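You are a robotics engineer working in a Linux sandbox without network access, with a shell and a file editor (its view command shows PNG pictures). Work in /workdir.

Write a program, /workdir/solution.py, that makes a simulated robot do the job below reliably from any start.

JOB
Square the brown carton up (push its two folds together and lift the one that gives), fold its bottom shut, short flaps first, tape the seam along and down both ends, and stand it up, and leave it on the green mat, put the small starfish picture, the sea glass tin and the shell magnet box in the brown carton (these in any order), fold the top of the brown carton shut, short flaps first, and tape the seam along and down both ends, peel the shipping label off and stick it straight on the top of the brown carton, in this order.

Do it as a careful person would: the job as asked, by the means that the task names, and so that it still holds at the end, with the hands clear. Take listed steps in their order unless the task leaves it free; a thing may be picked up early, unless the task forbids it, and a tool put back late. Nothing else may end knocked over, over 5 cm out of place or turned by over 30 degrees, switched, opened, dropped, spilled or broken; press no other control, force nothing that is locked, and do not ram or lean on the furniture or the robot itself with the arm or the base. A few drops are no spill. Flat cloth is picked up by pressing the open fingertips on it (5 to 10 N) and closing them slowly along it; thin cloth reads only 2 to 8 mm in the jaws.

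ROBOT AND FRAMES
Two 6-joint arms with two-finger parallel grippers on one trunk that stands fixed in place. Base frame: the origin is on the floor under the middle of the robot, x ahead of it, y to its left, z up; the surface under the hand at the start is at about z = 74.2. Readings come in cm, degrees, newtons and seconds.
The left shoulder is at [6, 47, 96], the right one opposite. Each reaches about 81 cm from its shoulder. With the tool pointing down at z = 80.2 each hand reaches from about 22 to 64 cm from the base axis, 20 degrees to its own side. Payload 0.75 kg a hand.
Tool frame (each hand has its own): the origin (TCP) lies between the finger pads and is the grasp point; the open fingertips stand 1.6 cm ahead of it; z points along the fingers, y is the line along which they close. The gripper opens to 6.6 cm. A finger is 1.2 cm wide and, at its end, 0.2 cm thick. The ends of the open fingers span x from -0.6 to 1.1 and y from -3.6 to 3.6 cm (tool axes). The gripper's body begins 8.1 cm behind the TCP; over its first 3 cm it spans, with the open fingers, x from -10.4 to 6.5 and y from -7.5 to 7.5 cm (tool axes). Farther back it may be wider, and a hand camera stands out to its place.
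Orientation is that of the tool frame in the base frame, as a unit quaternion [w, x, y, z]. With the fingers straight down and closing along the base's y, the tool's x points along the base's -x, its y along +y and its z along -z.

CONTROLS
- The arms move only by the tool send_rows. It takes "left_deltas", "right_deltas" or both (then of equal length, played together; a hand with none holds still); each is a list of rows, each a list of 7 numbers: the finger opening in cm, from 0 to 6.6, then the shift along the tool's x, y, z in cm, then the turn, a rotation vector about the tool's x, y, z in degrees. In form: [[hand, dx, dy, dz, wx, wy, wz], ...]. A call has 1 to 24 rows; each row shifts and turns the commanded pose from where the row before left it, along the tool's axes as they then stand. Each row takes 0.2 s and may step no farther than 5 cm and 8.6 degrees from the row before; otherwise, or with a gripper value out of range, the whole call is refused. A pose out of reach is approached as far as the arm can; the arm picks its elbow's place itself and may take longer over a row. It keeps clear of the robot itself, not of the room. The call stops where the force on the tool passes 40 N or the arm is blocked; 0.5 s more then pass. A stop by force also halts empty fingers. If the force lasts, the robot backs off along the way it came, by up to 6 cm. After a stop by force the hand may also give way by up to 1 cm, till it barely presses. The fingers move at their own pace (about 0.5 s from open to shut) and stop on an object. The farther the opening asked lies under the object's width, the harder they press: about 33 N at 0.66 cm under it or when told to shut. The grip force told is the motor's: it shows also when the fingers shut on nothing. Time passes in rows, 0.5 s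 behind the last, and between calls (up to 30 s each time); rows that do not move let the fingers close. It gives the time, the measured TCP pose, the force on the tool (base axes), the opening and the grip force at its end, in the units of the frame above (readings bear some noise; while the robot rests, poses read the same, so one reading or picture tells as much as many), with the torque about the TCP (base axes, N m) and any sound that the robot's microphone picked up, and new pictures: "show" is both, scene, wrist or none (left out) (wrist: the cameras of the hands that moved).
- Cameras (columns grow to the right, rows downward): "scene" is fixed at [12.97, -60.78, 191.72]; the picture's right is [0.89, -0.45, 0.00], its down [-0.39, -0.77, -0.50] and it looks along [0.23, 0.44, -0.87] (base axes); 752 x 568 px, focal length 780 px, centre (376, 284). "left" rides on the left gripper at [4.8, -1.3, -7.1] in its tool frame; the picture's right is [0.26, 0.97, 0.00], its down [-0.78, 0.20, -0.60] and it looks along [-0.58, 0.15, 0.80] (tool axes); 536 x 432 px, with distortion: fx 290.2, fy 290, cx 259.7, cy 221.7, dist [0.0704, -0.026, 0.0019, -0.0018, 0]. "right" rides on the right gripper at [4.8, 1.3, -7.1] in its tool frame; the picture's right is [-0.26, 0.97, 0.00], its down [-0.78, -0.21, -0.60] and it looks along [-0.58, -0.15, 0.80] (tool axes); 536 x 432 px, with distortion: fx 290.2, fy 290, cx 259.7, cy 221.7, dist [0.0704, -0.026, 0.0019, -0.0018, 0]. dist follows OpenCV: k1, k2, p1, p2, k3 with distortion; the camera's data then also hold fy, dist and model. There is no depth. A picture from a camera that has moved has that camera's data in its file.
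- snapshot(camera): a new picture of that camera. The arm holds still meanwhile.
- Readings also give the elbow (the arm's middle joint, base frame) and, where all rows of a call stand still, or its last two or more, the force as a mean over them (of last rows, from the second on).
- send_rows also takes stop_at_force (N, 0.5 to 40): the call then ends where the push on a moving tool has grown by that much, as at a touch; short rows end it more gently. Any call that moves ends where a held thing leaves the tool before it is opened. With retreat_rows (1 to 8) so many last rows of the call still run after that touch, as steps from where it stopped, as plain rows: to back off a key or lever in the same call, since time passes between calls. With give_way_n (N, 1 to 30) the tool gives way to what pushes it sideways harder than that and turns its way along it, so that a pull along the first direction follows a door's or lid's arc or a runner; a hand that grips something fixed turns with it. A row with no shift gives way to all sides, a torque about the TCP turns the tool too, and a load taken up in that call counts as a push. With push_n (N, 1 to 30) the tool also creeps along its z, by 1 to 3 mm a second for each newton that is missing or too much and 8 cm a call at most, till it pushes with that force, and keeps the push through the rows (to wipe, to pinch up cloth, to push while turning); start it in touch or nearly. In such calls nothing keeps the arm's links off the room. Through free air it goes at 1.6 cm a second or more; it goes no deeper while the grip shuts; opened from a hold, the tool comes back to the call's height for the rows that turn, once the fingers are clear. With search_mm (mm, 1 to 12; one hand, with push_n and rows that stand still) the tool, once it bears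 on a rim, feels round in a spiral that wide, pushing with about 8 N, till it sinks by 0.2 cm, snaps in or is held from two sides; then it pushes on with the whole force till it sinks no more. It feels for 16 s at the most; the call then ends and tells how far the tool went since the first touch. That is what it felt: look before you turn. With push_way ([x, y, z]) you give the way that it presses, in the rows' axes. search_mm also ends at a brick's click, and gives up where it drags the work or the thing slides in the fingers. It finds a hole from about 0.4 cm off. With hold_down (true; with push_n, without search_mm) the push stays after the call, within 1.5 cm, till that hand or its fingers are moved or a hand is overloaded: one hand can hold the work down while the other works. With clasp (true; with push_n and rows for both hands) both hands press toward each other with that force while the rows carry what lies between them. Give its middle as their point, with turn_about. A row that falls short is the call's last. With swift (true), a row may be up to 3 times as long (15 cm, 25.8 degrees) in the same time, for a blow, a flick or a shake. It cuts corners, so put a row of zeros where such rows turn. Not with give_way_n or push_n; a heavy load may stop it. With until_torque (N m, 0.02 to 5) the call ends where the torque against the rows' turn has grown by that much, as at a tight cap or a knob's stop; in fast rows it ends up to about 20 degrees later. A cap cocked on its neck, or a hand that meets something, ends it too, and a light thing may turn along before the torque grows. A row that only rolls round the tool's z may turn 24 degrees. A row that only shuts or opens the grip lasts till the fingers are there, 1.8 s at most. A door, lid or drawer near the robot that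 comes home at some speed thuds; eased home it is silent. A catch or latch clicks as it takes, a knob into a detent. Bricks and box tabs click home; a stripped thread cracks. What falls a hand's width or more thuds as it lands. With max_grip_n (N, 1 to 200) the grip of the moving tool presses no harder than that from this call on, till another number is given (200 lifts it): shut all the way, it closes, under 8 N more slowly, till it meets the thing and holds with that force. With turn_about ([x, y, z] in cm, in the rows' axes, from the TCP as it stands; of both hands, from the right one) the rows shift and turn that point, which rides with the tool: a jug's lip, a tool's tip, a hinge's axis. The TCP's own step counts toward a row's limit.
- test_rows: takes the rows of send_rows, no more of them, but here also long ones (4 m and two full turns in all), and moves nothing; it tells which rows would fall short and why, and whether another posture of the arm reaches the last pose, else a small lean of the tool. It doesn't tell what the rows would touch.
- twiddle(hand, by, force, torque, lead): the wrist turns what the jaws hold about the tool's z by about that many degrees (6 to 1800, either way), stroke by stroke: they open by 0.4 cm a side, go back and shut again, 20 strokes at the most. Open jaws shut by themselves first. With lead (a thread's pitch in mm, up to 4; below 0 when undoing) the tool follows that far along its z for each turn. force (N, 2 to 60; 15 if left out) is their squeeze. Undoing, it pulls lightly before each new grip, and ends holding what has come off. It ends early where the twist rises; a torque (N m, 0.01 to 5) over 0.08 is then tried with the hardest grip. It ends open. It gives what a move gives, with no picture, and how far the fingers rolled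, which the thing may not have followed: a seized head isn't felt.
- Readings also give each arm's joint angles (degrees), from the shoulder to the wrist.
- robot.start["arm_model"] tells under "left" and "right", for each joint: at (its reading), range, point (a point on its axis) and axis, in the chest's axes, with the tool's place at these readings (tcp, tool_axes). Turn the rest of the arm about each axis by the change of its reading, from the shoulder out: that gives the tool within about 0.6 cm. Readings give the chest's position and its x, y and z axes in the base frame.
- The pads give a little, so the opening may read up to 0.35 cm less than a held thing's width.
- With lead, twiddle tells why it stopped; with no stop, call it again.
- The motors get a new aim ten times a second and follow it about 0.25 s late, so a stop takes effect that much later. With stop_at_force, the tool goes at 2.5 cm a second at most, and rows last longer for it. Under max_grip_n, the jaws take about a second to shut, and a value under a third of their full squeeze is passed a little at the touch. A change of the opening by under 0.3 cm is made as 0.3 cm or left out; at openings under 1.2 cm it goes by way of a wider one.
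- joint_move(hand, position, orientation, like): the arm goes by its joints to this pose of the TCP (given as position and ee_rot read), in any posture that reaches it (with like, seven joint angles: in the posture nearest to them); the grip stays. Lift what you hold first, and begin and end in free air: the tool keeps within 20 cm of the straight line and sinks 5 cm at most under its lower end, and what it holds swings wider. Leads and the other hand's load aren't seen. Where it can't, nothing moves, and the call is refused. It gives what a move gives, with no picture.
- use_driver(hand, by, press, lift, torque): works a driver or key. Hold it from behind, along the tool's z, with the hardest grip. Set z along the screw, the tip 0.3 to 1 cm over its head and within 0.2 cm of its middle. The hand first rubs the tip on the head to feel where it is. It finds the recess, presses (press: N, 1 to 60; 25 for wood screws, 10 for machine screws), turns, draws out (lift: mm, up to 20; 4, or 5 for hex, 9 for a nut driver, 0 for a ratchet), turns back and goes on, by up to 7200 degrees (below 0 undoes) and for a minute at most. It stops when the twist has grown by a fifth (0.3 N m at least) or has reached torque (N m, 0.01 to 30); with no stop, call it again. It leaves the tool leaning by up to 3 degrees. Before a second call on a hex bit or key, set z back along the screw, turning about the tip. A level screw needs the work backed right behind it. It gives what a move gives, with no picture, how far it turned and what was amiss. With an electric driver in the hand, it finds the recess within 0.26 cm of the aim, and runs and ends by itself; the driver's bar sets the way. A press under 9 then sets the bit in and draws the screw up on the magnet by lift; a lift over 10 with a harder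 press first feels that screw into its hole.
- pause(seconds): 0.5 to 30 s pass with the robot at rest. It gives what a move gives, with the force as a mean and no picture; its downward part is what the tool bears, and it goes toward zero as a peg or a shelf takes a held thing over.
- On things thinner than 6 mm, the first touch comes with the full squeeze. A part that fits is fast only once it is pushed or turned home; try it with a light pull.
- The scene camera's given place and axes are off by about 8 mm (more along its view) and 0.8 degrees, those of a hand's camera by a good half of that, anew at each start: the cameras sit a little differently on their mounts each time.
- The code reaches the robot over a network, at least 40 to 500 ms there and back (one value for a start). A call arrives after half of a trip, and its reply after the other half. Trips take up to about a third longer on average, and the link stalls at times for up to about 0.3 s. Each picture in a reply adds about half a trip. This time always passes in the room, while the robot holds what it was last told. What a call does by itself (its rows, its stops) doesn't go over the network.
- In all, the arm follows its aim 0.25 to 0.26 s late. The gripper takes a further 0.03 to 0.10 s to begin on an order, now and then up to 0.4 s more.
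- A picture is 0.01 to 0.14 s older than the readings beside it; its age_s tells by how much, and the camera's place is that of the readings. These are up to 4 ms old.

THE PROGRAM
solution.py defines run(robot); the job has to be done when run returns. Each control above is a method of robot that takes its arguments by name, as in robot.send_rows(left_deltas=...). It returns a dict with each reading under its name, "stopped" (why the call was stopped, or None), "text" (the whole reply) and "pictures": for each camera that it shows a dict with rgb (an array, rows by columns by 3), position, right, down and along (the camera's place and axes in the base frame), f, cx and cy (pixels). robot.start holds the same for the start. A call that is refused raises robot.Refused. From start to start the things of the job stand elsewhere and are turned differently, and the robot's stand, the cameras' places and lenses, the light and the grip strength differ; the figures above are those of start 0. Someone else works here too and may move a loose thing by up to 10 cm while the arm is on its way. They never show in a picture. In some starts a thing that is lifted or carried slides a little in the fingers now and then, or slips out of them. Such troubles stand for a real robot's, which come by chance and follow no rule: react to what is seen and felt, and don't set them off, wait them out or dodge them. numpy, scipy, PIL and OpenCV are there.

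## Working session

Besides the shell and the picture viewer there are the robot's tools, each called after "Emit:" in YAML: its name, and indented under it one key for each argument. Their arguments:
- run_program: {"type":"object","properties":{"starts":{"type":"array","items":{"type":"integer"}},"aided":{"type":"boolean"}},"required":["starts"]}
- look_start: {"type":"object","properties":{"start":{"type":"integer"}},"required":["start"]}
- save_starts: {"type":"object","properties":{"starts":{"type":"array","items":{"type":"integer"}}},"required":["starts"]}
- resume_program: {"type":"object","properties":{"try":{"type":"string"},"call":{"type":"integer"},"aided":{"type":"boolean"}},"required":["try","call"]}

Start 0 reads:
time_s: 0.0
left_position: [35.73, 21.69, 104.46]
left_ee_rot: [-0.005, 0.0, 1.0, 0.004]
left_wrist_force: [1.0, 0.5, 0.2]
left_torque: [0.01, -0.04, -0.01]
left_gripper_width: 6.6
left_gripper_force: 0.1
left_joint angles: [40.4, 6.5, 0.0, 84.8, 0.1, 89.4, 40.3]
left_elbow: [13.11, 40.99, 125.09]
right_position: [34.94, -5.64, 101.1]
right_ee_rot: [-0.005, -0.001, 1.0, -0.006]
right_wrist_force: [0.3, 0.6, 0.8]
right_torque: [0.0, -0.01, 0.03]
right_gripper_width: 6.6
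right_gripper_force: 0.0
right_joint angles: [55.0, 32.0, 0.0, 52.7, 0.1, 96.3, 54.8]
right_elbow: [18.01, -29.82, 118.32]
chest position: [0.01, 0.0, 96.0]
chest axes: [[1.0, 0.0, 0.0], [0.0, 1.0, 0.0], [0.0, 0.0, 1.0]]
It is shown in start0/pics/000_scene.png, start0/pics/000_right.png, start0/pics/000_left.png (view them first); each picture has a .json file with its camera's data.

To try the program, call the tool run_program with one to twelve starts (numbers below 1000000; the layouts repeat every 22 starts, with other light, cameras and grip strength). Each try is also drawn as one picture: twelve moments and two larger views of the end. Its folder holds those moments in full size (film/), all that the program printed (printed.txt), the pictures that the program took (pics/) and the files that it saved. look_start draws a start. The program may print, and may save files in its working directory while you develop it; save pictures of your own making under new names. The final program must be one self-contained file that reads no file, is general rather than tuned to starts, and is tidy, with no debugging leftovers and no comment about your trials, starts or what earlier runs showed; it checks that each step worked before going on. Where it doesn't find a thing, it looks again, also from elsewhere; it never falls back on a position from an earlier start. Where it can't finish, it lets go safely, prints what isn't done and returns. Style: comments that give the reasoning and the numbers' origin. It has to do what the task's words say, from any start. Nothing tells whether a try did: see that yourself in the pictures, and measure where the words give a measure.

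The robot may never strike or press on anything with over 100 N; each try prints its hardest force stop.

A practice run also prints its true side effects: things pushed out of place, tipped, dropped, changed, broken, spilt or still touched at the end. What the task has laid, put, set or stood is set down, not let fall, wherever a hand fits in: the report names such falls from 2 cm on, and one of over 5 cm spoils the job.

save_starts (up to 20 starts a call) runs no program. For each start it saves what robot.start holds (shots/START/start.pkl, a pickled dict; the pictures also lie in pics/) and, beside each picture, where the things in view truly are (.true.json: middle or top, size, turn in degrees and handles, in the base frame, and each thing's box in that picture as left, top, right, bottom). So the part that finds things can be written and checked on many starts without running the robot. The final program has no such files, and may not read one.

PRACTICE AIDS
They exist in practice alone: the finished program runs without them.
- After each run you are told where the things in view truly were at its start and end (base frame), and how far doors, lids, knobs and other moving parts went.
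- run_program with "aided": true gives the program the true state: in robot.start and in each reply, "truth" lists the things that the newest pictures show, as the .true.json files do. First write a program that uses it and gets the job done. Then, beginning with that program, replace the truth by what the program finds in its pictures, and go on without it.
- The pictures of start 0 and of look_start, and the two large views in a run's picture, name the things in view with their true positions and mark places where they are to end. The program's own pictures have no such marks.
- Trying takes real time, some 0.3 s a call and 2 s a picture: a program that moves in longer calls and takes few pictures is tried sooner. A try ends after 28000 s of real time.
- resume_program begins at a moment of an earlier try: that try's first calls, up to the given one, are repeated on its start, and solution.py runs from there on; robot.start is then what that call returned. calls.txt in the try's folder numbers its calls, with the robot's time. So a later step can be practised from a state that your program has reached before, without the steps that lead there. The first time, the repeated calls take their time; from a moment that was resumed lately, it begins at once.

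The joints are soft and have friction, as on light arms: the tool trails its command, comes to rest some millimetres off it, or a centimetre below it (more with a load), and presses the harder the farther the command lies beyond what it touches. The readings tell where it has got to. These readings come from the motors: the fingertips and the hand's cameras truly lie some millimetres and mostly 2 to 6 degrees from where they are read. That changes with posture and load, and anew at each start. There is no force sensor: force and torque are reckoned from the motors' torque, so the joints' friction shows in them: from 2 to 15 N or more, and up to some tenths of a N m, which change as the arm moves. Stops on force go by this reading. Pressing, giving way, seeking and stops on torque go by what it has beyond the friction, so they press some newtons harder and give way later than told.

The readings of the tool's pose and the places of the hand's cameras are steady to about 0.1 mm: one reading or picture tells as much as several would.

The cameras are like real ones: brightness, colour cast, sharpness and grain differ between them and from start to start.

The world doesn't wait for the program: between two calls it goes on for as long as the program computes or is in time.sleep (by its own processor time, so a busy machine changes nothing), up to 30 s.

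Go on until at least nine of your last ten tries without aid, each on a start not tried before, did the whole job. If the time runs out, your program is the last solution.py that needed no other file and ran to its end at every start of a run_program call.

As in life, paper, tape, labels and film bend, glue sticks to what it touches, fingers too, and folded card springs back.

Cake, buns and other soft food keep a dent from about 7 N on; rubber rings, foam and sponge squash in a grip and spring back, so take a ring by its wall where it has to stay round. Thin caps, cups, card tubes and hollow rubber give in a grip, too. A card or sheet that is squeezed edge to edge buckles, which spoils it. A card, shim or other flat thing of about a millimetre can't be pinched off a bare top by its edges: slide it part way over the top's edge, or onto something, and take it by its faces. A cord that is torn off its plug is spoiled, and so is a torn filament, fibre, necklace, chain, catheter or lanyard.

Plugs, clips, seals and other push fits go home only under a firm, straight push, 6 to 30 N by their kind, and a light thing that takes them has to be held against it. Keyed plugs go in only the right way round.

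```bash
cd /workdir; ls -laR . | head -50; cat start0/pics/*.json; nproc; free -g; python3 -V
```

```text
.:
total 16
drwxr-xr-x  4 agent agent 4096 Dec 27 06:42 .
drwxr-xr-x 22 root  root  4096 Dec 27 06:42 ..
drwxr-xr-x  2 agent agent 4096 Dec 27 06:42 pics
drwxr-xr-x  3 agent agent 4096 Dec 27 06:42 start0

./pics:
total 8
drwxr-xr-x 2 agent agent 4096 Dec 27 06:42 .
drwxr-xr-x 4 agent agent 4096 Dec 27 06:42 ..

./start0:
total 12
drwxr-xr-x 3 agent agent 4096 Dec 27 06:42 .
drwxr-xr-x 4 agent agent 4096 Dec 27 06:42 ..
drwxr-xr-x 2 agent agent 4096 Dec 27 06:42 pics

./start0/pics:
total 1220
drwxr-xr-x 2 agent agent   4096 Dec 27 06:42 .
drwxr-xr-x 3 agent agent   4096 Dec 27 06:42 ..
-rw-r--r-- 1 agent agent    271 Jan  1  1970 000_left.json
-rw-r--r-- 1 agent agent 291237 Jan  1  1970 000_left.png
-rw-r--r-- 1 agent agent    274 Jan  1  1970 000_right.json
-rw-r--r-- 1 agent agent 367850 Jan  1  1970 000_right.png
-rw-r--r-- 1 agent agent    197 Jan  1  1970 000_scene.json
-rw-r--r-- 1 agent agent 565213 Jan  1  1970 000_scene.png
{"position": [31.06, 20.4, 111.62], "right": [-0.2545, 0.9671, 0.0095], "down": [0.7822, 0.2001, 0.59], "along": [0.5687, 0.1576, -0.8074], "f": 290.2, "cx": 259.7, "cy": 221.7, "fy": 290.0, "dist": [0.0704, -0.026, 0.0019, -0.0018, 0], "model": "radial", "age_s": 0.027}{"position": [30.21, -4.3, 108.29], "right": [0.2541, 0.967, -0.0144], "down": [0.7826, -0.1968, 0.5906], "along": [0.5683, -0.1614, -0.8069], "f": 290.2, "cx": 259.7, "cy": 221.7, "fy": 290.0, "dist": [0.0704, -0.026, 0.0019, -0.0018, 0], "model": "radial", "age_s": 0.045}{"position": [12.97, -60.78, 191.72], "right": [0.8916, -0.4529, 0.0], "down": [-0.3927, -0.7731, -0.4981], "along": [0.2256, 0.4441, -0.8671], "f": 780.3, "cx": 376.0, "cy": 284.0, "age_s": 0.019}2
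               total        used        free      shared  buff/cache   available
Mem:               3           0           3           0           0           3
Swap:              0           0           0
Python 3.13.15
```

View /workdir/start0/pics/000_scene.png

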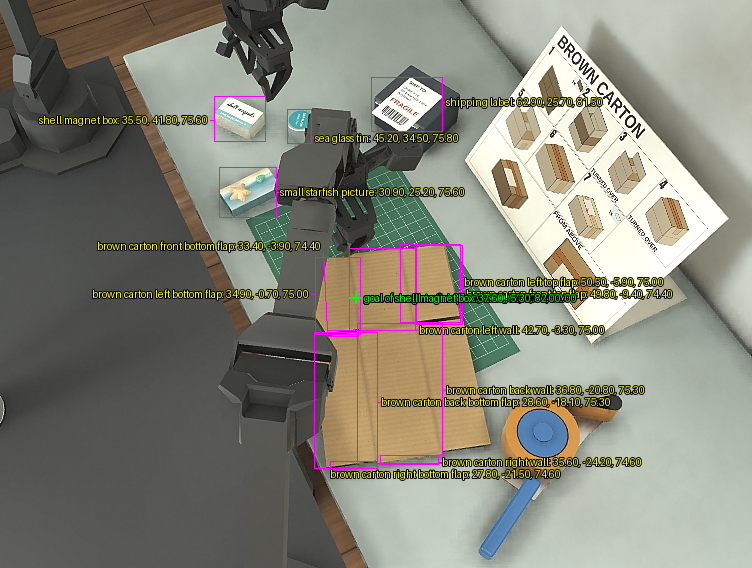

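View /workdir/start0/pics/000_right.png

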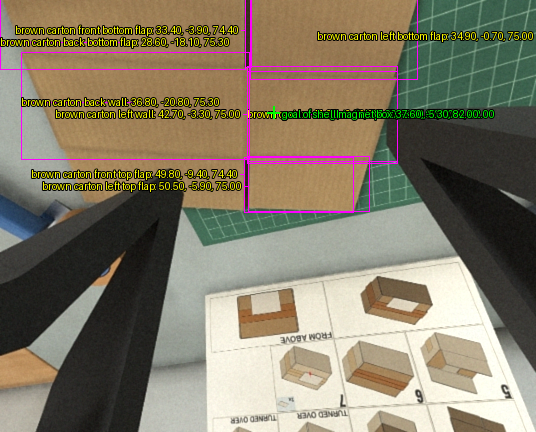

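View /workdir/start0/pics/000_left.png

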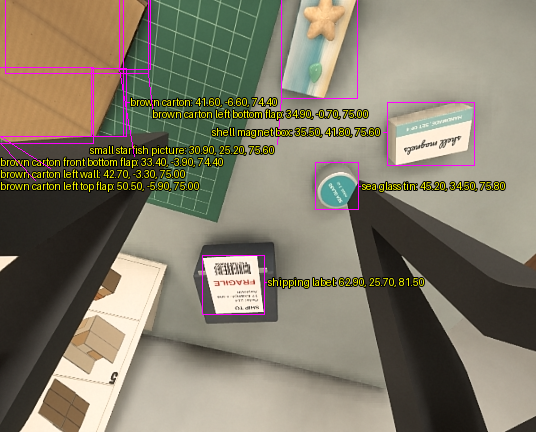

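Emit:
save_starts:
  starts: [0,1,2,3,4,5,6,7,8,9,10,11,12,13,14,15,16,17,18,19]

```text
shots/0: start.pkl, pics/000_scene.true.json, pics/000_right.true.json, pics/000_left.true.json
shots/1: start.pkl, pics/000_scene.true.json, pics/000_right.true.json, pics/000_left.true.json
shots/2: start.pkl, pics/000_scene.true.json, pics/000_right.true.json, pics/000_left.true.json
shots/3: start.pkl, pics/000_scene.true.json, pics/000_right.true.json, pics/000_left.true.json
shots/4: start.pkl, pics/000_scene.true.json, pics/000_right.true.json, pics/000_left.true.json
shots/5: start.pkl, pics/000_scene.true.json, pics/000_right.true.json, pics/000_left.true.json
shots/6: start.pkl, pics/000_scene.true.json, pics/000_right.true.json, pics/000_left.true.json
shots/7: start.pkl, pics/000_scene.true.json, pics/000_right.true.json, pics/000_left.true.json
shots/8: start.pkl, pics/000_scene.true.json, pics/000_right.true.json, pics/000_left.true.json
shots/9: start.pkl, pics/000_scene.true.json, pics/000_right.true.json, pics/000_left.true.json
shots/10: start.pkl, pics/000_scene.true.json, pics/000_right.true.json, pics/000_left.true.json
shots/11: start.pkl, pics/000_scene.true.json, pics/000_right.true.json, pics/000_left.true.json
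shots/12: start.pkl, pics/000_scene.true.json, pics/000_right.true.json, pics/000_left.true.json
shots/13: start.pkl, pics/000_scene.true.json, pics/000_right.true.json, pics/000_left.true.json
shots/14: start.pkl, pics/000_scene.true.json, pics/000_right.true.json, pics/000_left.true.json
shots/15: start.pkl, pics/000_scene.true.json, pics/000_right.true.json, pics/000_left.true.json
shots/16: start.pkl, pics/000_scene.true.json, pics/000_right.true.json, pics/000_left.true.json
shots/17: start.pkl, pics/000_scene.true.json, pics/000_right.true.json, pics/000_left.true.json
shots/18: start.pkl, pics/000_scene.true.json, pics/000_right.true.json, pics/000_left.true.json
shots/19: start.pkl, pics/000_scene.true.json, pics/000_right.true.json, pics/000_left.true.json
```

Emit:
look_start:
  start: 1

```text
time_s: 0.0
left_position: [35.66, 21.84, 99.63]
left_ee_rot: [-0.004, 0.001, 1.0, 0.004]
left_wrist_force: [0.4, -1.1, -0.1]
left_torque: [-0.03, 0.02, -0.01]
left_gripper_width: 6.6
left_gripper_force: 0.2
left_joint angles: [40.3, 7.1, 0.0, 93.3, 0.0, 80.3, 40.2]
left_elbow: [13.31, 40.81, 125.0]
right_position: [34.67, -6.93, 99.08]
right_ee_rot: [-0.005, -0.001, 1.0, -0.005]
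right_wrist_force: [-0.2, 0.1, -0.3]
right_torque: [0.0, -0.01, -0.02]
right_gripper_width: 6.6
right_gripper_force: 0.0
right_joint angles: [54.4, 28.5, 0.0, 62.5, 0.1, 89.9, 54.2]
right_elbow: [17.42, -31.12, 119.49]
chest position: [0.0, 0.0, 96.02]
chest axes: [[1.0, 0.0, 0.0], [0.0, 1.0, 0.0], [0.0, 0.0, 1.0]]
pictures: runs/002_start1/pics/000_scene.png, runs/002_start1/pics/000_right.png, runs/002_start1/pics/000_left.png
```

```bash
cd /workdir; cat shots/0/pics/000_scene.true.json; echo; python3 -c "
import pickle,pprint
d=pickle.load(open('shots/0/start.pkl','rb'))
for k,v in d.items():
    if k=='pictures':
        for c,p in v.items(): print(c,{a:(b if a!='rgb' else b.shape) for a,b in p.items()})
    else: print(k); pprint.pprint(v,width=200)
"; pip list 2>/dev/null; ls shots/0/pics
```

```text
{"time_s": 0.0, "things": [{"name": "brown carton", "centre": [41.6, -6.6, 74.4], "size": [22.0, 9.6, 0.4], "yaw": -109.0, "tilt": 0, "foot_top_z": [74.2, 74.5]}, {"name": "green mat", "top": [42.8, -1.5, 74.2], "size": [44.0, 30.0], "yaw": -90.0}, {"name": "small starfish picture", "centre": [30.9, 25.2, 75.6], "size": [10.0, 5.2, 3.2], "yaw": -174.0, "tilt": 0, "foot_top_z": [74.0, 77.2], "box": [219, 167, 276, 217]}, {"name": "brown carton inside", "top": [37.6, -5.3, 82.0], "size": [20.8, 13.8], "yaw": -109.0}, {"name": "sea glass tin", "centre": [45.2, 34.5, 75.8], "size": [5.4, 5.4, 3.6], "yaw": -127.0, "tilt": 0, "foot_top_z": [74.0, 77.6], "box": [287, 109, 311, 143]}, {"name": "shell magnet box", "centre": [35.5, 41.8, 75.6], "size": [8.0, 5.0, 3.2], "yaw": -58.0, "tilt": 0, "foot_top_z": [74.0, 77.2], "box": [214, 96, 265, 141]}, {"name": "shipping label", "centre": [62.9, 25.7, 81.5], "size": [7.6, 11.4, 0.0], "yaw": -67.0, "tilt": 0, "foot_top_z": [81.4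, 81.6], "box": [371, 77, 442, 131]}, {"name": "brown carton left bottom flap", "centre": [34.9, -0.7, 75.0], "handles": [[31.3, -2.0, 75.1]], "moves": "turns", "axis": [-0.32, -0.95, 0.03], "pivot": [38.5, -1.9, 75.0], "now": 0.0, "shut_open": [90.0, 0.0], "box": [315, 257, 360, 334]}, {"name": "brown carton front bottom flap", "centre": [33.4, -3.9, 74.4], "handles": [[31.7, 0.5, 74.4]], "moves": "turns", "axis": [0.32, 0.95, 0.0], "pivot": [37.0, -5.1, 74.4], "now": 0.0, "shut_open": [90.0, 0.0], "box": [327, 330, 358, 336]}, {"name": "brown carton left wall", "centre": [42.7, -3.3, 75.0], "moves": "turns", "axis": [-0.95, 0.32, 0.0], "pivot": [40.3, -10.4, 75.1], "now": 2.0, "shut_open": [90.0, 0.0], "box": [349, 248, 415, 330]}, {"name": "brown carton back bottom flap", "centre": [28.6, -18.1, 75.3], "handles": [[24.6, -20.5, 75.3]], "moves": "turns", "axis": [-0.32, -0.95, 0.0], "pivot": [32.2, -19.3, 75.3], "now": 0.0, "shut_open": [90.0, 0.0], "box": [314, 332, 377, 468]}, {"name": "brown carton back wall", "centre": [36.8, -20.8, 75.3], "moves": "turns", "axis": [-0.95, 0.32, 0.0], "pivot": [33.3, -31.3, 75.1], "now": 178.0, "shut_open": [90.0, 0.0], "box": [357, 323, 442, 463]}, {"name": "brown carton left top flap", "centre": [50.5, -5.9, 75.0], "handles": [[53.3, -6.9, 75.0]], "moves": "turns", "axis": [0.32, 0.95, -0.03], "pivot": [46.9, -4.7, 75.0], "now": 0.0, "shut_open": [90.0, 0.0], "box": [400, 244, 460, 322]}, {"name": "brown carton front top flap", "centre": [49.8, -9.4, 74.4], "handles": [[52.6, -10.4, 74.4]], "moves": "turns", "axis": [-0.32, -0.95, 0.0], "pivot": [46.1, -8.2, 74.4], "now": 0.0, "shut_open": [90.0, 0.0], "box": [416, 245, 462, 324]}, {"name": "brown carton right bottom flap", "centre": [27.8, -21.5, 74.6], "handles": [[25.8, -18.3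, 74.6]], "moves": "turns", "axis": [0.32, 0.95, -0.03], "pivot": [31.5, -22.7, 74.6], "now": -0.0, "shut_open": [90.0, 0.0], "box": [330, 461, 377, 468]}, {"name": "brown carton right wall", "centre": [35.6, -24.2, 74.6], "moves": "turns", "axis": [-0.95, 0.32, 0.0], "pivot": [38.1, -17.1, 74.5], "now": 2.0, "shut_open": [90.0, 0.0], "box": [380, 455, 438, 464]}]}
stopped
None
text
('time_s: 0.0\n'
 'left_position: [35.73, 21.69, 104.46]\n'
 'left_ee_rot: [-0.005, 0.0, 1.0, 0.004]\n'
 'left_wrist_force: [1.0, 0.5, 0.2]\n'
 'left_torque: [0.01, -0.04, -0.01]\n'
 'left_gripper_width: 6.6\n'
 'left_gripper_force: 0.1\n'
 'left_joint angles: [40.4, 6.5, 0.0, 84.8, 0.1, 89.4, 40.3]\n'
 'left_elbow: [13.11, 40.99, 125.09]\n'
 'right_position: [34.94, -5.64, 101.1]\n'
 'right_ee_rot: [-0.005, -0.001, 1.0, -0.006]\n'
 'right_wrist_force: [0.3, 0.6, 0.8]\n'
 'right_torque: [0.0, -0.01, 0.03]\n'
 'right_gripper_width: 6.6\n'
 'right_gripper_force: 0.0\n'
 'right_joint angles: [55.0, 32.0, 0.0, 52.7, 0.1, 96.3, 54.8]\n'
 'right_elbow: [18.01, -29.82, 118.32]\n'
 'chest position: [0.01, 0.0, 96.0]\n'
 'chest axes: [[1.0, 0.0, 0.0], [0.0, 1.0, 0.0], [0.0, 0.0, 1.0]]')
time_s
0.0
left_position
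[35.73, 21.69, 104.46]
left_ee_rot
[-0.005, 0.0, 1.0, 0.004]
left_wrist_force
[1.0, 0.5, 0.2]
left_torque
[0.01, -0.04, -0.01]
left_gripper_width
6.6
left_gripper_force
0.1
left_joint angles
[40.4, 6.5, 0.0, 84.8, 0.1, 89.4, 40.3]
left_elbow
[13.11, 40.99, 125.09]
right_position
[34.94, -5.64, 101.1]
right_ee_rot
[-0.005, -0.001, 1.0, -0.006]
right_wrist_force
[0.3, 0.6, 0.8]
right_torque
[0.0, -0.01, 0.03]
right_gripper_width
6.6
right_gripper_force
0.0
right_joint angles
[55.0, 32.0, 0.0, 52.7, 0.1, 96.3, 54.8]
right_elbow
[18.01, -29.82, 118.32]
chest position
[0.01, 0.0, 96.0]
chest axes
[[1.0, 0.0, 0.0], [0.0, 1.0, 0.0], [0.0, 0.0, 1.0]]
scene {'position': array([ 12.97, -60.78, 191.72]), 'right': array([ 0.8916, -0.4529,  0.    ]), 'down': array([-0.3927, -0.7731, -0.4981]), 'along': array([ 0.2256,  0.4441, -0.8671]), 'f': 780.3, 'cx': 376.0, 'cy': 284.0, 'age_s': 0.019, 'rgb': (568, 752, 3)}
right {'position': array([ 30.21,  -4.3 , 108.29]), 'right': array([ 0.2541,  0.967 , -0.0144]), 'down': array([ 0.7826, -0.1968,  0.5906]), 'along': array([ 0.5683, -0.1614, -0.8069]), 'f': 290.2, 'cx': 259.7, 'cy': 221.7, 'fy': 290.0, 'dist': array([ 0.0704, -0.026 ,  0.0019, -0.0018,  0.    ]), 'model': 'radial', 'age_s': 0.045, 'rgb': (432, 536, 3)}
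left {'position': array([ 31.06,  20.4 , 111.62]), 'right': array([-0.2545,  0.9671,  0.0095]), 'down': array([0.7822, 0.2001, 0.59  ]), 'along': array([ 0.5687,  0.1576, -0.8074]), 'f': 290.2, 'cx': 259.7, 'cy': 221.7, 'fy': 290.0, 'dist': array([ 0.0704, -0.026 ,  0.0019, -0.0018,  0.    ]), 'model': 'radial', 'age_s': 0.027, 'rgb': (432, 536, 3)}
arm_model
{'left': {'at': [40.38, 6.51, 0.01, 84.82, 0.06, 89.4, 40.29],
          'axis': [[0.0, 0.0, -1.0], [0.6479, 0.7618, 0.0], [0.0, 0.0, 0.0], [0.6479, 0.7618, 0.0], [-0.7616, 0.6477, 0.0233], [0.6478, 0.7618, -0.0011], [0.0105, -0.0074, 0.9999]],
          'point': [[6.0, 47.0, -4.8], [6.0, 47.0, 0.0], [6.0, 47.0, 0.0], [13.1, 40.96, 29.13], [28.33, 28.01, 28.67], [35.95, 21.53, 28.43], [35.84, 21.61, 17.96]],
          'range': [[-175.0, 175.0], [-104.0, 70.0], [0.0, 0.0], [2.0, 178.0], [-175.0, 175.0], [-105.0, 126.0], [-175.0, 175.0]],
          'slides': [False, False, False, False, False, False, False],
          'tcp': [35.74, 21.68, 8.46],
          'tool_axes': [[-1.0, 0.0008, 0.0097], [0.0009, 1.0, 0.0074], [-0.0097, 0.0074, -0.9999]]},
 'right': {'at': [54.98, 32.0, 0.0, 52.65, 0.15, 96.27, 54.8],
           'axis': [[0.0, 0.0, 1.0], [-0.819, 0.5738, 0.0], [0.0, 0.0, 0.0], [-0.819, 0.5738, 0.0], [0.5714, 0.8154, 0.0931], [-0.8191, 0.5736, 0.0026], [-0.0114, -0.0117, -0.9999]],
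           'point': [[6.0, -47.0, -4.81], [6.0, -47.0, 0.0], [6.0, -47.0, 0.0], [18.02, -29.84, 22.28], [29.45, -13.53, 24.15], [35.16, -5.38, 25.08], [35.04, -5.5, 14.6]],
           'range': [[-175.0, 175.0], [-104.0, 70.0], [0.0, 0.0], [2.0, 178.0], [-175.0, 175.0], [-105.0, 126.0], [-175.0, 175.0]],
           'slides': [False, False, False, False, False, False, False],
           'tcp': [34.94, -5.62, 5.1],
           'tool_axes': [[-0.9999, -0.0025, 0.0106], [-0.0026, 0.9999, -0.0117], [-0.0106, -0.0117, -0.9999]]}}
000_left.json
000_left.png
000_left.true.json
000_right.json
000_right.png
000_right.true.json
000_scene.json
000_scene.png
000_scene.true.json
```

View /workdir/runs/002_start1/pics/000_scene.png

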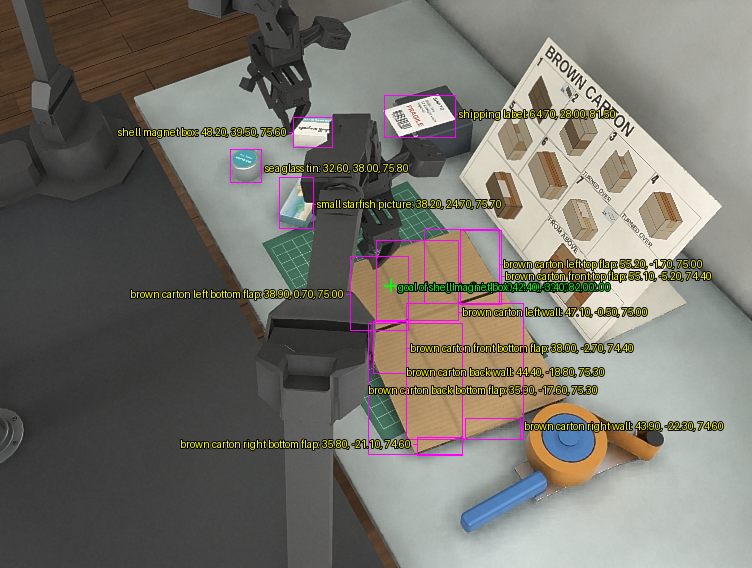

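```bash
cd /workdir; mkdir -p tmp; cat > tmp/sheet.py <<'E'
import pickle,json,numpy as np,cv2
from PIL import Image
ims=[]
for s in range(20):
    d=pickle.load(open(f'shots/{s}/start.pkl','rb'))
    im=d['pictures']['scene']['rgb'].copy()
    cv2.putText(im,str(s),(10,40),0,1.3,(255,255,0),2)
    ims.append(im)
    T={}
    for c in ['scene','left','right']:
        for t in json.load(open(f'shots/{s}/pics/000_{c}.true.json'))['things']: T[t['name']]=t
    print(s,'cam',d['pictures']['scene']['position'],d['pictures']['scene']['f'],d['chest position'], d['left_position'],d['right_position'])
    for n,t in T.items():
        if 'flap' in n or 'wall' in n: continue
        print('   ',n,t.get('centre',t.get('top')),t['size'],t['yaw'])
for k in range(0,20,6):
    L=ims[k:k+6]
    while len(L)<6: L.append(ims[0]*0)
    Image.fromarray(np.vstack([np.hstack(L[:3]),np.hstack(L[3:])])).save(f'tmp/sheet{k}.png')
E
python3 tmp/sheet.py
```

```text
0 cam [ 12.97 -60.78 191.72] 780.3 [0.01, 0.0, 96.0] [35.73, 21.69, 104.46] [34.94, -5.64, 101.1]
    brown carton [41.6, -6.6, 74.4] [22.0, 9.6, 0.4] -109.0
    green mat [42.8, -1.5, 74.2] [44.0, 30.0] -90.0
    small starfish picture [30.9, 25.2, 75.6] [10.0, 5.2, 3.2] -174.0
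    brown carton inside [37.6, -5.3, 82.0] [20.8, 13.8] -109.0
    sea glass tin [45.2, 34.5, 75.8] [5.4, 5.4, 3.6] -127.0
    shell magnet box [35.5, 41.8, 75.6] [8.0, 5.0, 3.2] -58.0
    shipping label [62.9, 25.7, 81.5] [7.6, 11.4, 0.0] -67.0
1 cam [  4.29 -66.37 182.2 ] 780.3 [0.0, 0.0, 96.02] [35.66, 21.84, 99.63] [34.67, -6.93, 99.08]
    brown carton [46.6, -4.0, 74.4] [22.0, 9.6, 0.4] -98.0
    green mat [42.8, -1.5, 74.2] [44.0, 30.0] -90.0
    small starfish picture [38.2, 24.7, 75.7] [10.0, 5.2, 3.2] 41.0
    brown carton inside [42.4, -3.4, 82.0] [20.8, 13.8] -98.0
    sea glass tin [32.6, 38.0, 75.8] [5.4, 5.4, 3.6] 125.0
    shell magnet box [48.2, 39.5, 75.6] [8.0, 5.0, 3.2] 144.0
    shipping label [64.7, 28.0, 81.5] [7.6, 11.4, 0.0] -97.0
2 cam [ 19.8  -57.13 149.01] 720.6 [-0.0, 0.0, 96.0] [36.72, 34.33, 102.8] [28.89, 0.72, 94.87]
    brown carton [44.2, 6.6, 74.4] [22.0, 9.6, 0.4] -109.0
    green mat [42.8, -1.5, 74.2] [44.0, 30.0] -90.0
    small starfish picture [28.4, 34.5, 75.6] [10.0, 5.2, 3.2] 99.0
    brown carton inside [40.2, 8.0, 82.0] [20.8, 13.8] -109.0
    sea glass tin [62.3, 43.6, 75.8] [5.4, 5.4, 3.6] 47.0
    shell magnet box [41.6, 31.8, 75.6] [8.0, 5.0, 3.2] -44.0
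    shipping label [58.6, 28.8, 81.5] [7.6, 11.4, 0.0] -95.0
3 cam [ 31.79 -50.2  155.33] 700.3 [0.02, -0.01, 96.01] [45.04, 39.55, 105.03] [28.24, -6.52, 104.71]
    green mat [42.8, -1.5, 74.2] [44.0, 30.0] -90.0
    small starfish picture [28.0, 27.9, 75.6] [10.0, 5.2, 3.2] 35.0
    brown carton inside [42.3, -1.4, 82.0] [20.8, 13.8] -112.0
    sea glass tin [40.2, 39.9, 75.8] [5.4, 5.4, 3.6] -37.0
    shell magnet box [47.4, 26.9, 75.6] [8.0, 5.0, 3.2] 166.0
    shipping label [67.1, 25.9, 81.5] [7.6, 11.4, 0.0] -105.0
    label feeder [69.6, 25.3, 77.7] [12.0, 11.8, 7.5] -105.0
4 cam [ 26.09 -40.43 157.21] 515.2 [-0.02, -0.01, 96.0] [36.82, 46.35, 105.97] [28.91, 1.28, 94.82]
    green mat [42.8, -1.5, 74.2] [44.0, 30.0] -90.0
    small starfish picture [35.3, 29.3, 75.6] [10.0, 5.2, 3.2] 162.0
    brown carton inside [43.7, 7.1, 82.0] [20.8, 13.8] -98.0
    shell magnet box [38.1, 39.6, 75.6] [8.0, 5.0, 3.2] -152.0
    shipping label [51.8, 29.3, 81.5] [7.6, 11.4, 0.0] -79.0
5 cam [-25.22  87.69 222.97] 780.3 [-0.01, -0.0, 96.01] [38.87, 31.6, 106.53] [28.79, -3.67, 106.13]
    brown carton [43.2, -4.0, 74.4] [22.0, 9.6, 0.4] -95.0
    green mat [42.8, -1.5, 74.2] [44.0, 30.0] -90.0
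    small starfish picture [40.9, 28.7, 75.6] [10.0, 5.2, 3.2] 2.0
    brown carton inside [39.1, -3.6, 82.0] [20.8, 13.8] -95.0
    sea glass tin [27.8, 43.6, 75.8] [5.4, 5.4, 3.6] -18.0
    shell magnet box [45.3, 38.6, 75.6] [8.0, 5.0, 3.2] -61.0
    shipping label [58.1, 28.3, 81.5] [7.6, 11.4, 0.0] -101.0
    label feeder [60.6, 27.8, 77.7] [12.0, 11.8, 7.5] -101.0
6 cam [ 12.61  84.13 186.68] 780.3 [0.01, -0.01, 96.01] [37.71, 40.04, 100.6] [35.35, -0.3, 98.49]
    brown carton [38.2, -3.2, 74.4] [22.0, 9.6, 0.4] -108.0
    green mat [42.8, -1.5, 74.2] [44.0, 30.0] -90.0
    small starfish picture [34.2, 30.6, 75.6] [10.0, 5.2, 3.2] -16.0
    brown carton inside [34.2, -1.9, 82.0] [20.8, 13.8] -108.0
    sea glass tin [32.0, 41.7, 75.8] [5.4, 5.4, 3.6] 108.0
    shell magnet box [52.8, 41.6, 75.6] [8.0, 5.0, 3.2] -60.0
    shipping label [60.0, 28.3, 81.5] [7.6, 11.4, 0.0] -117.0
    label feeder [62.4, 27.1, 77.7] [12.0, 11.8, 7.5] -117.0
7 cam [ 24.18 -70.78 137.31] 668.6 [0.02, 0.01, 96.0] [35.5, 22.12, 101.34] [27.85, -8.04, 107.2]
    brown carton [47.6, -3.5, 74.4] [22.0, 9.6, 0.4] -98.0
    green mat [47.8, -6.5, 74.2] [44.0, 30.0] -90.0
    small starfish picture [34.0, 24.7, 75.6] [10.0, 5.2, 3.2] -88.0
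    brown carton inside [43.4, -2.9, 82.0] [20.8, 13.8] -98.0
    sea glass tin [33.1, 36.7, 75.8] [5.4, 5.4, 3.6] 51.0
    shell magnet box [43.6, 24.9, 75.6] [8.0, 5.0, 3.2] -105.0
    shipping label [67.3, 18.4, 81.5] [7.6, 11.4, 0.0] -74.0
    label feeder [69.8, 19.1, 77.7] [12.0, 11.8, 7.5] -74.0
8 cam [ 25.36 -48.42 158.07] 700.7 [-0.01, 0.0, 96.02] [43.58, 35.39, 106.62] [28.53, -5.11, 102.91]
    green mat [42.8, -1.5, 74.2] [44.0, 30.0] -90.0
    small starfish picture [38.7, 35.8, 75.6] [10.0, 5.2, 3.2] 94.0
    brown carton inside [39.3, -1.5, 82.0] [20.8, 13.8] -115.0
    sea glass tin [28.2, 27.5, 75.8] [5.4, 5.4, 3.6] 57.0
    shell magnet box [54.1, 34.1, 75.6] [8.0, 5.0, 3.2] 95.0
    shipping label [66.0, 25.1, 81.5] [7.6, 11.4, 0.0] -74.0
9 cam [ 16.63 -51.01 165.57] 703.3 [0.01, -0.01, 96.01] [40.09, 36.31, 98.39] [28.93, 1.27, 94.82]
    brown carton [39.0, 5.4, 74.4] [22.0, 9.6, 0.4] -100.0
    green mat [37.8, -1.5, 74.2] [44.0, 30.0] -90.0
    small starfish picture [23.9, 28.3, 75.6] [10.0, 5.2, 3.2] 3.0
    brown carton inside [34.9, 6.1, 82.0] [20.8, 13.8] -100.0
    sea glass tin [33.1, 40.5, 75.8] [5.4, 5.4, 3.6] 101.0
    shell magnet box [52.8, 42.5, 75.6] [8.0, 5.0, 3.2] 115.0
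    shipping label [48.2, 29.4, 81.5] [7.6, 11.4, 0.0] -91.0
    label feeder [50.8, 29.3, 77.7] [12.0, 11.8, 7.5] -91.0
10 cam [-27.43  81.89 222.87] 780.3 [0.01, 0.02, 96.0] [44.6, 30.51, 101.42] [34.67, -7.32, 102.57]
    brown carton [47.2, -1.3, 74.4] [22.0, 9.6, 0.4] -96.0
    green mat [47.8, -6.5, 74.2] [44.0, 30.0] -90.0
    small starfish picture [47.0, 25.7, 75.6] [10.0, 5.2, 3.2] -17.0
    brown carton inside [43.0, -0.9, 82.0] [20.8, 13.8] -96.0
    sea glass tin [65.1, 40.3, 75.8] [5.4, 5.4, 3.6] 73.0
    shell magnet box [38.4, 36.3, 75.6] [8.0, 5.0, 3.2] 125.0
    shipping label [60.0, 26.4, 81.5] [7.6, 11.4, 0.0] -97.0
    label feeder [62.6, 26.0, 77.7] [12.0, 11.8, 7.5] -97.0
11 cam [ 29.   -55.51 157.88] 658.6 [-0.01, 0.01, 95.98] [34.93, 23.05, 107.67] [28.53, -5.23, 105.66]
    brown carton [46.2, -2.1, 74.4] [22.0, 9.6, 0.4] -84.0
    green mat [47.8, -6.5, 74.2] [44.0, 30.0] -90.0
    small starfish picture [49.4, 43.0, 75.6] [10.0, 5.2, 3.2] -138.0
    brown carton inside [42.0, -2.6, 82.0] [20.8, 13.8] -84.0
    sea glass tin [40.4, 26.8, 75.8] [5.4, 5.4, 3.6] -147.0
    shell magnet box [51.3, 27.5, 75.6] [8.0, 5.0, 3.2] -33.0
    shipping label [62.7, 25.6, 81.5] [7.6, 11.4, 0.0] -68.0
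12 cam [ 14.4   72.42 143.87] 684.4 [0.01, 0.01, 96.01] [30.91, 17.34, 105.4] [28.42, -5.82, 106.98]
    brown carton [49.2, -4.4, 74.4] [22.0, 9.6, 0.4] -92.0
    green mat [47.8, -6.5, 74.2] [44.0, 30.0] -90.0
    small starfish picture [50.7, 25.1, 75.6] [10.0, 5.2, 3.2] -150.0
    brown carton inside [45.0, -4.3, 82.0] [20.8, 13.8] -92.0
    sea glass tin [33.8, 22.3, 75.8] [5.4, 5.4, 3.6] -131.0
    shell magnet box [48.9, 42.4, 75.6] [8.0, 5.0, 3.2] -93.0
    shipping label [66.1, 23.4, 81.5] [7.6, 11.4, 0.0] -88.0
13 cam [-34.67  93.8  217.14] 780.3 [0.01, 0.01, 95.99] [41.71, 40.53, 99.97] [28.79, 3.09, 94.72]
    brown carton [38.5, 3.3, 74.4] [22.0, 9.6, 0.4] -83.0
    green mat [37.8, -1.5, 74.2] [44.0, 30.0] -90.0
    small starfish picture [36.7, 28.8, 75.6] [10.0, 5.2, 3.2] 48.0
    brown carton inside [34.3, 2.8, 82.0] [20.8, 13.8] -83.0
    sea glass tin [24.5, 46.6, 75.8] [5.4, 5.4, 3.6] 160.0
    shell magnet box [37.8, 42.9, 75.6] [8.0, 5.0, 3.2] 3.0
    shipping label [54.4, 30.7, 81.5] [7.6, 11.4, 0.0] -97.0
    label feeder [57.0, 30.4, 77.7] [12.0, 11.8, 7.5] -97.0
14 cam [ 35.79 -70.67 135.51] 710.9 [0.0, -0.02, 96.0] [38.17, 38.3, 105.73] [35.22, -3.33, 97.44]
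    brown carton [39.8, -3.3, 74.4] [22.0, 9.6, 0.4] -93.0
    green mat [42.8, -1.5, 74.2] [44.0, 30.0] -90.0
    small starfish picture [26.0, 40.8, 75.6] [10.0, 5.2, 3.2] 90.0
    brown carton inside [35.6, -3.1, 82.0] [20.8, 13.8] -93.0
    sea glass tin [29.5, 30.0, 75.8] [5.4, 5.4, 3.6] -157.0
    shell magnet box [58.7, 40.2, 75.6] [8.0, 5.0, 3.2] -13.0
    shipping label [58.2, 28.5, 81.5] [7.6, 11.4, 0.0] -95.0
15 cam [ -2.88  59.42 184.52] 780.3 [0.01, 0.02, 96.0] [35.22, 22.6, 104.54] [34.46, -7.98, 101.17]
    brown carton [44.1, -5.3, 74.4] [22.0, 9.6, 0.4] -108.0
    green mat [47.8, -6.5, 74.2] [44.0, 30.0] -90.0
    small starfish picture [44.9, 22.7, 75.6] [10.0, 5.2, 3.2] -11.0
    brown carton inside [40.1, -4.0, 82.0] [20.8, 13.8] -108.0
    sea glass tin [34.0, 24.7, 75.8] [5.4, 5.4, 3.6] -68.0
    shell magnet box [43.9, 32.1, 75.6] [8.0, 5.0, 3.2] 165.0
    shipping label [58.0, 25.9, 81.5] [7.6, 11.4, 0.0] -56.0
    label feeder [60.1, 27.3, 77.7] [12.0, 11.8, 7.5] -56.0
16 cam [ 13.28  67.8  139.08] 650.1 [0.0, 0.02, 95.99] [33.85, 24.64, 104.49] [35.28, -2.93, 99.63]
    brown carton [46.1, -0.5, 74.4] [22.0, 9.6, 0.4] -100.0
    green mat [47.8, -6.5, 74.2] [44.0, 30.0] -90.0
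    small starfish picture [46.1, 23.8, 75.6] [10.0, 5.2, 3.2] -167.0
    brown carton inside [42.0, 0.3, 82.0] [20.8, 13.8] -100.0
    sea glass tin [30.5, 36.9, 75.8] [5.4, 5.4, 3.6] -88.0
    shell magnet box [45.3, 34.6, 75.6] [8.0, 5.0, 3.2] -84.0
    shipping label [58.3, 25.9, 81.5] [7.6, 11.4, 0.0] -86.0
    label feeder [60.9, 26.1, 77.7] [12.0, 11.8, 7.5] -86.0
17 cam [  9.87 -70.58 184.22] 780.3 [-0.0, 0.0, 95.99] [41.17, 33.58, 99.36] [28.91, -1.81, 94.89]
    brown carton [46.0, -0.2, 74.4] [22.0, 9.6, 0.4] -97.0
    green mat [47.8, -6.5, 74.2] [44.0, 30.0] -90.0
    small starfish picture [65.2, 37.0, 75.6] [10.0, 5.2, 3.2] -107.0
    brown carton inside [41.8, 0.4, 82.0] [20.8, 13.8] -97.0
    sea glass tin [31.9, 31.3, 75.8] [5.4, 5.4, 3.6] -121.0
    shell magnet box [50.1, 37.3, 75.6] [8.0, 5.0, 3.2] 76.0
    shipping label [69.1, 20.8, 81.5] [7.6, 11.4, 0.0] -96.0
18 cam [ 21.69 -42.62 159.4 ] 637.0 [0.02, 0.0, 96.0] [35.62, 37.52, 99.13] [35.38, 0.11, 97.47]
    brown carton [48.2, 3.7, 74.4] [22.0, 9.6, 0.4] -104.0
    green mat [42.8, -1.5, 74.2] [44.0, 30.0] -90.0
    small starfish picture [39.5, 33.1, 75.6] [10.0, 5.2, 3.2] -62.0
    brown carton inside [44.1, 4.7, 82.0] [20.8, 13.8] -104.0
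    sea glass tin [40.5, 45.2, 75.8] [5.4, 5.4, 3.6] 135.0
    shell magnet box [28.1, 31.2, 75.6] [8.0, 5.0, 3.2] 142.0
    shipping label [56.5, 29.3, 81.5] [7.6, 11.4, 0.0] -113.0
19 cam [ 21.85 -59.57 148.38] 711.6 [-0.01, 0.02, 95.99] [39.88, 31.38, 97.64] [28.89, -2.63, 106.03]
    brown carton [46.4, 6.1, 74.4] [22.0, 9.6, 0.4] -113.0
    green mat [42.8, -1.5, 74.2] [44.0, 30.0] -90.0
    small starfish picture [43.0, 29.3, 75.6] [10.0, 5.2, 3.2] -148.0
    brown carton inside [42.5, 7.7, 82.0] [20.8, 13.8] -113.0
    sea glass tin [34.6, 41.6, 75.8] [5.4, 5.4, 3.6] 145.0
    shell magnet box [29.5, 25.5, 75.6] [8.0, 5.0, 3.2] 100.0
    shipping label [58.1, 30.9, 81.5] [7.6, 11.4, 0.0] -81.0
    label feeder [60.7, 31.3, 77.7] [12.0, 11.8, 7.5] -81.0
```

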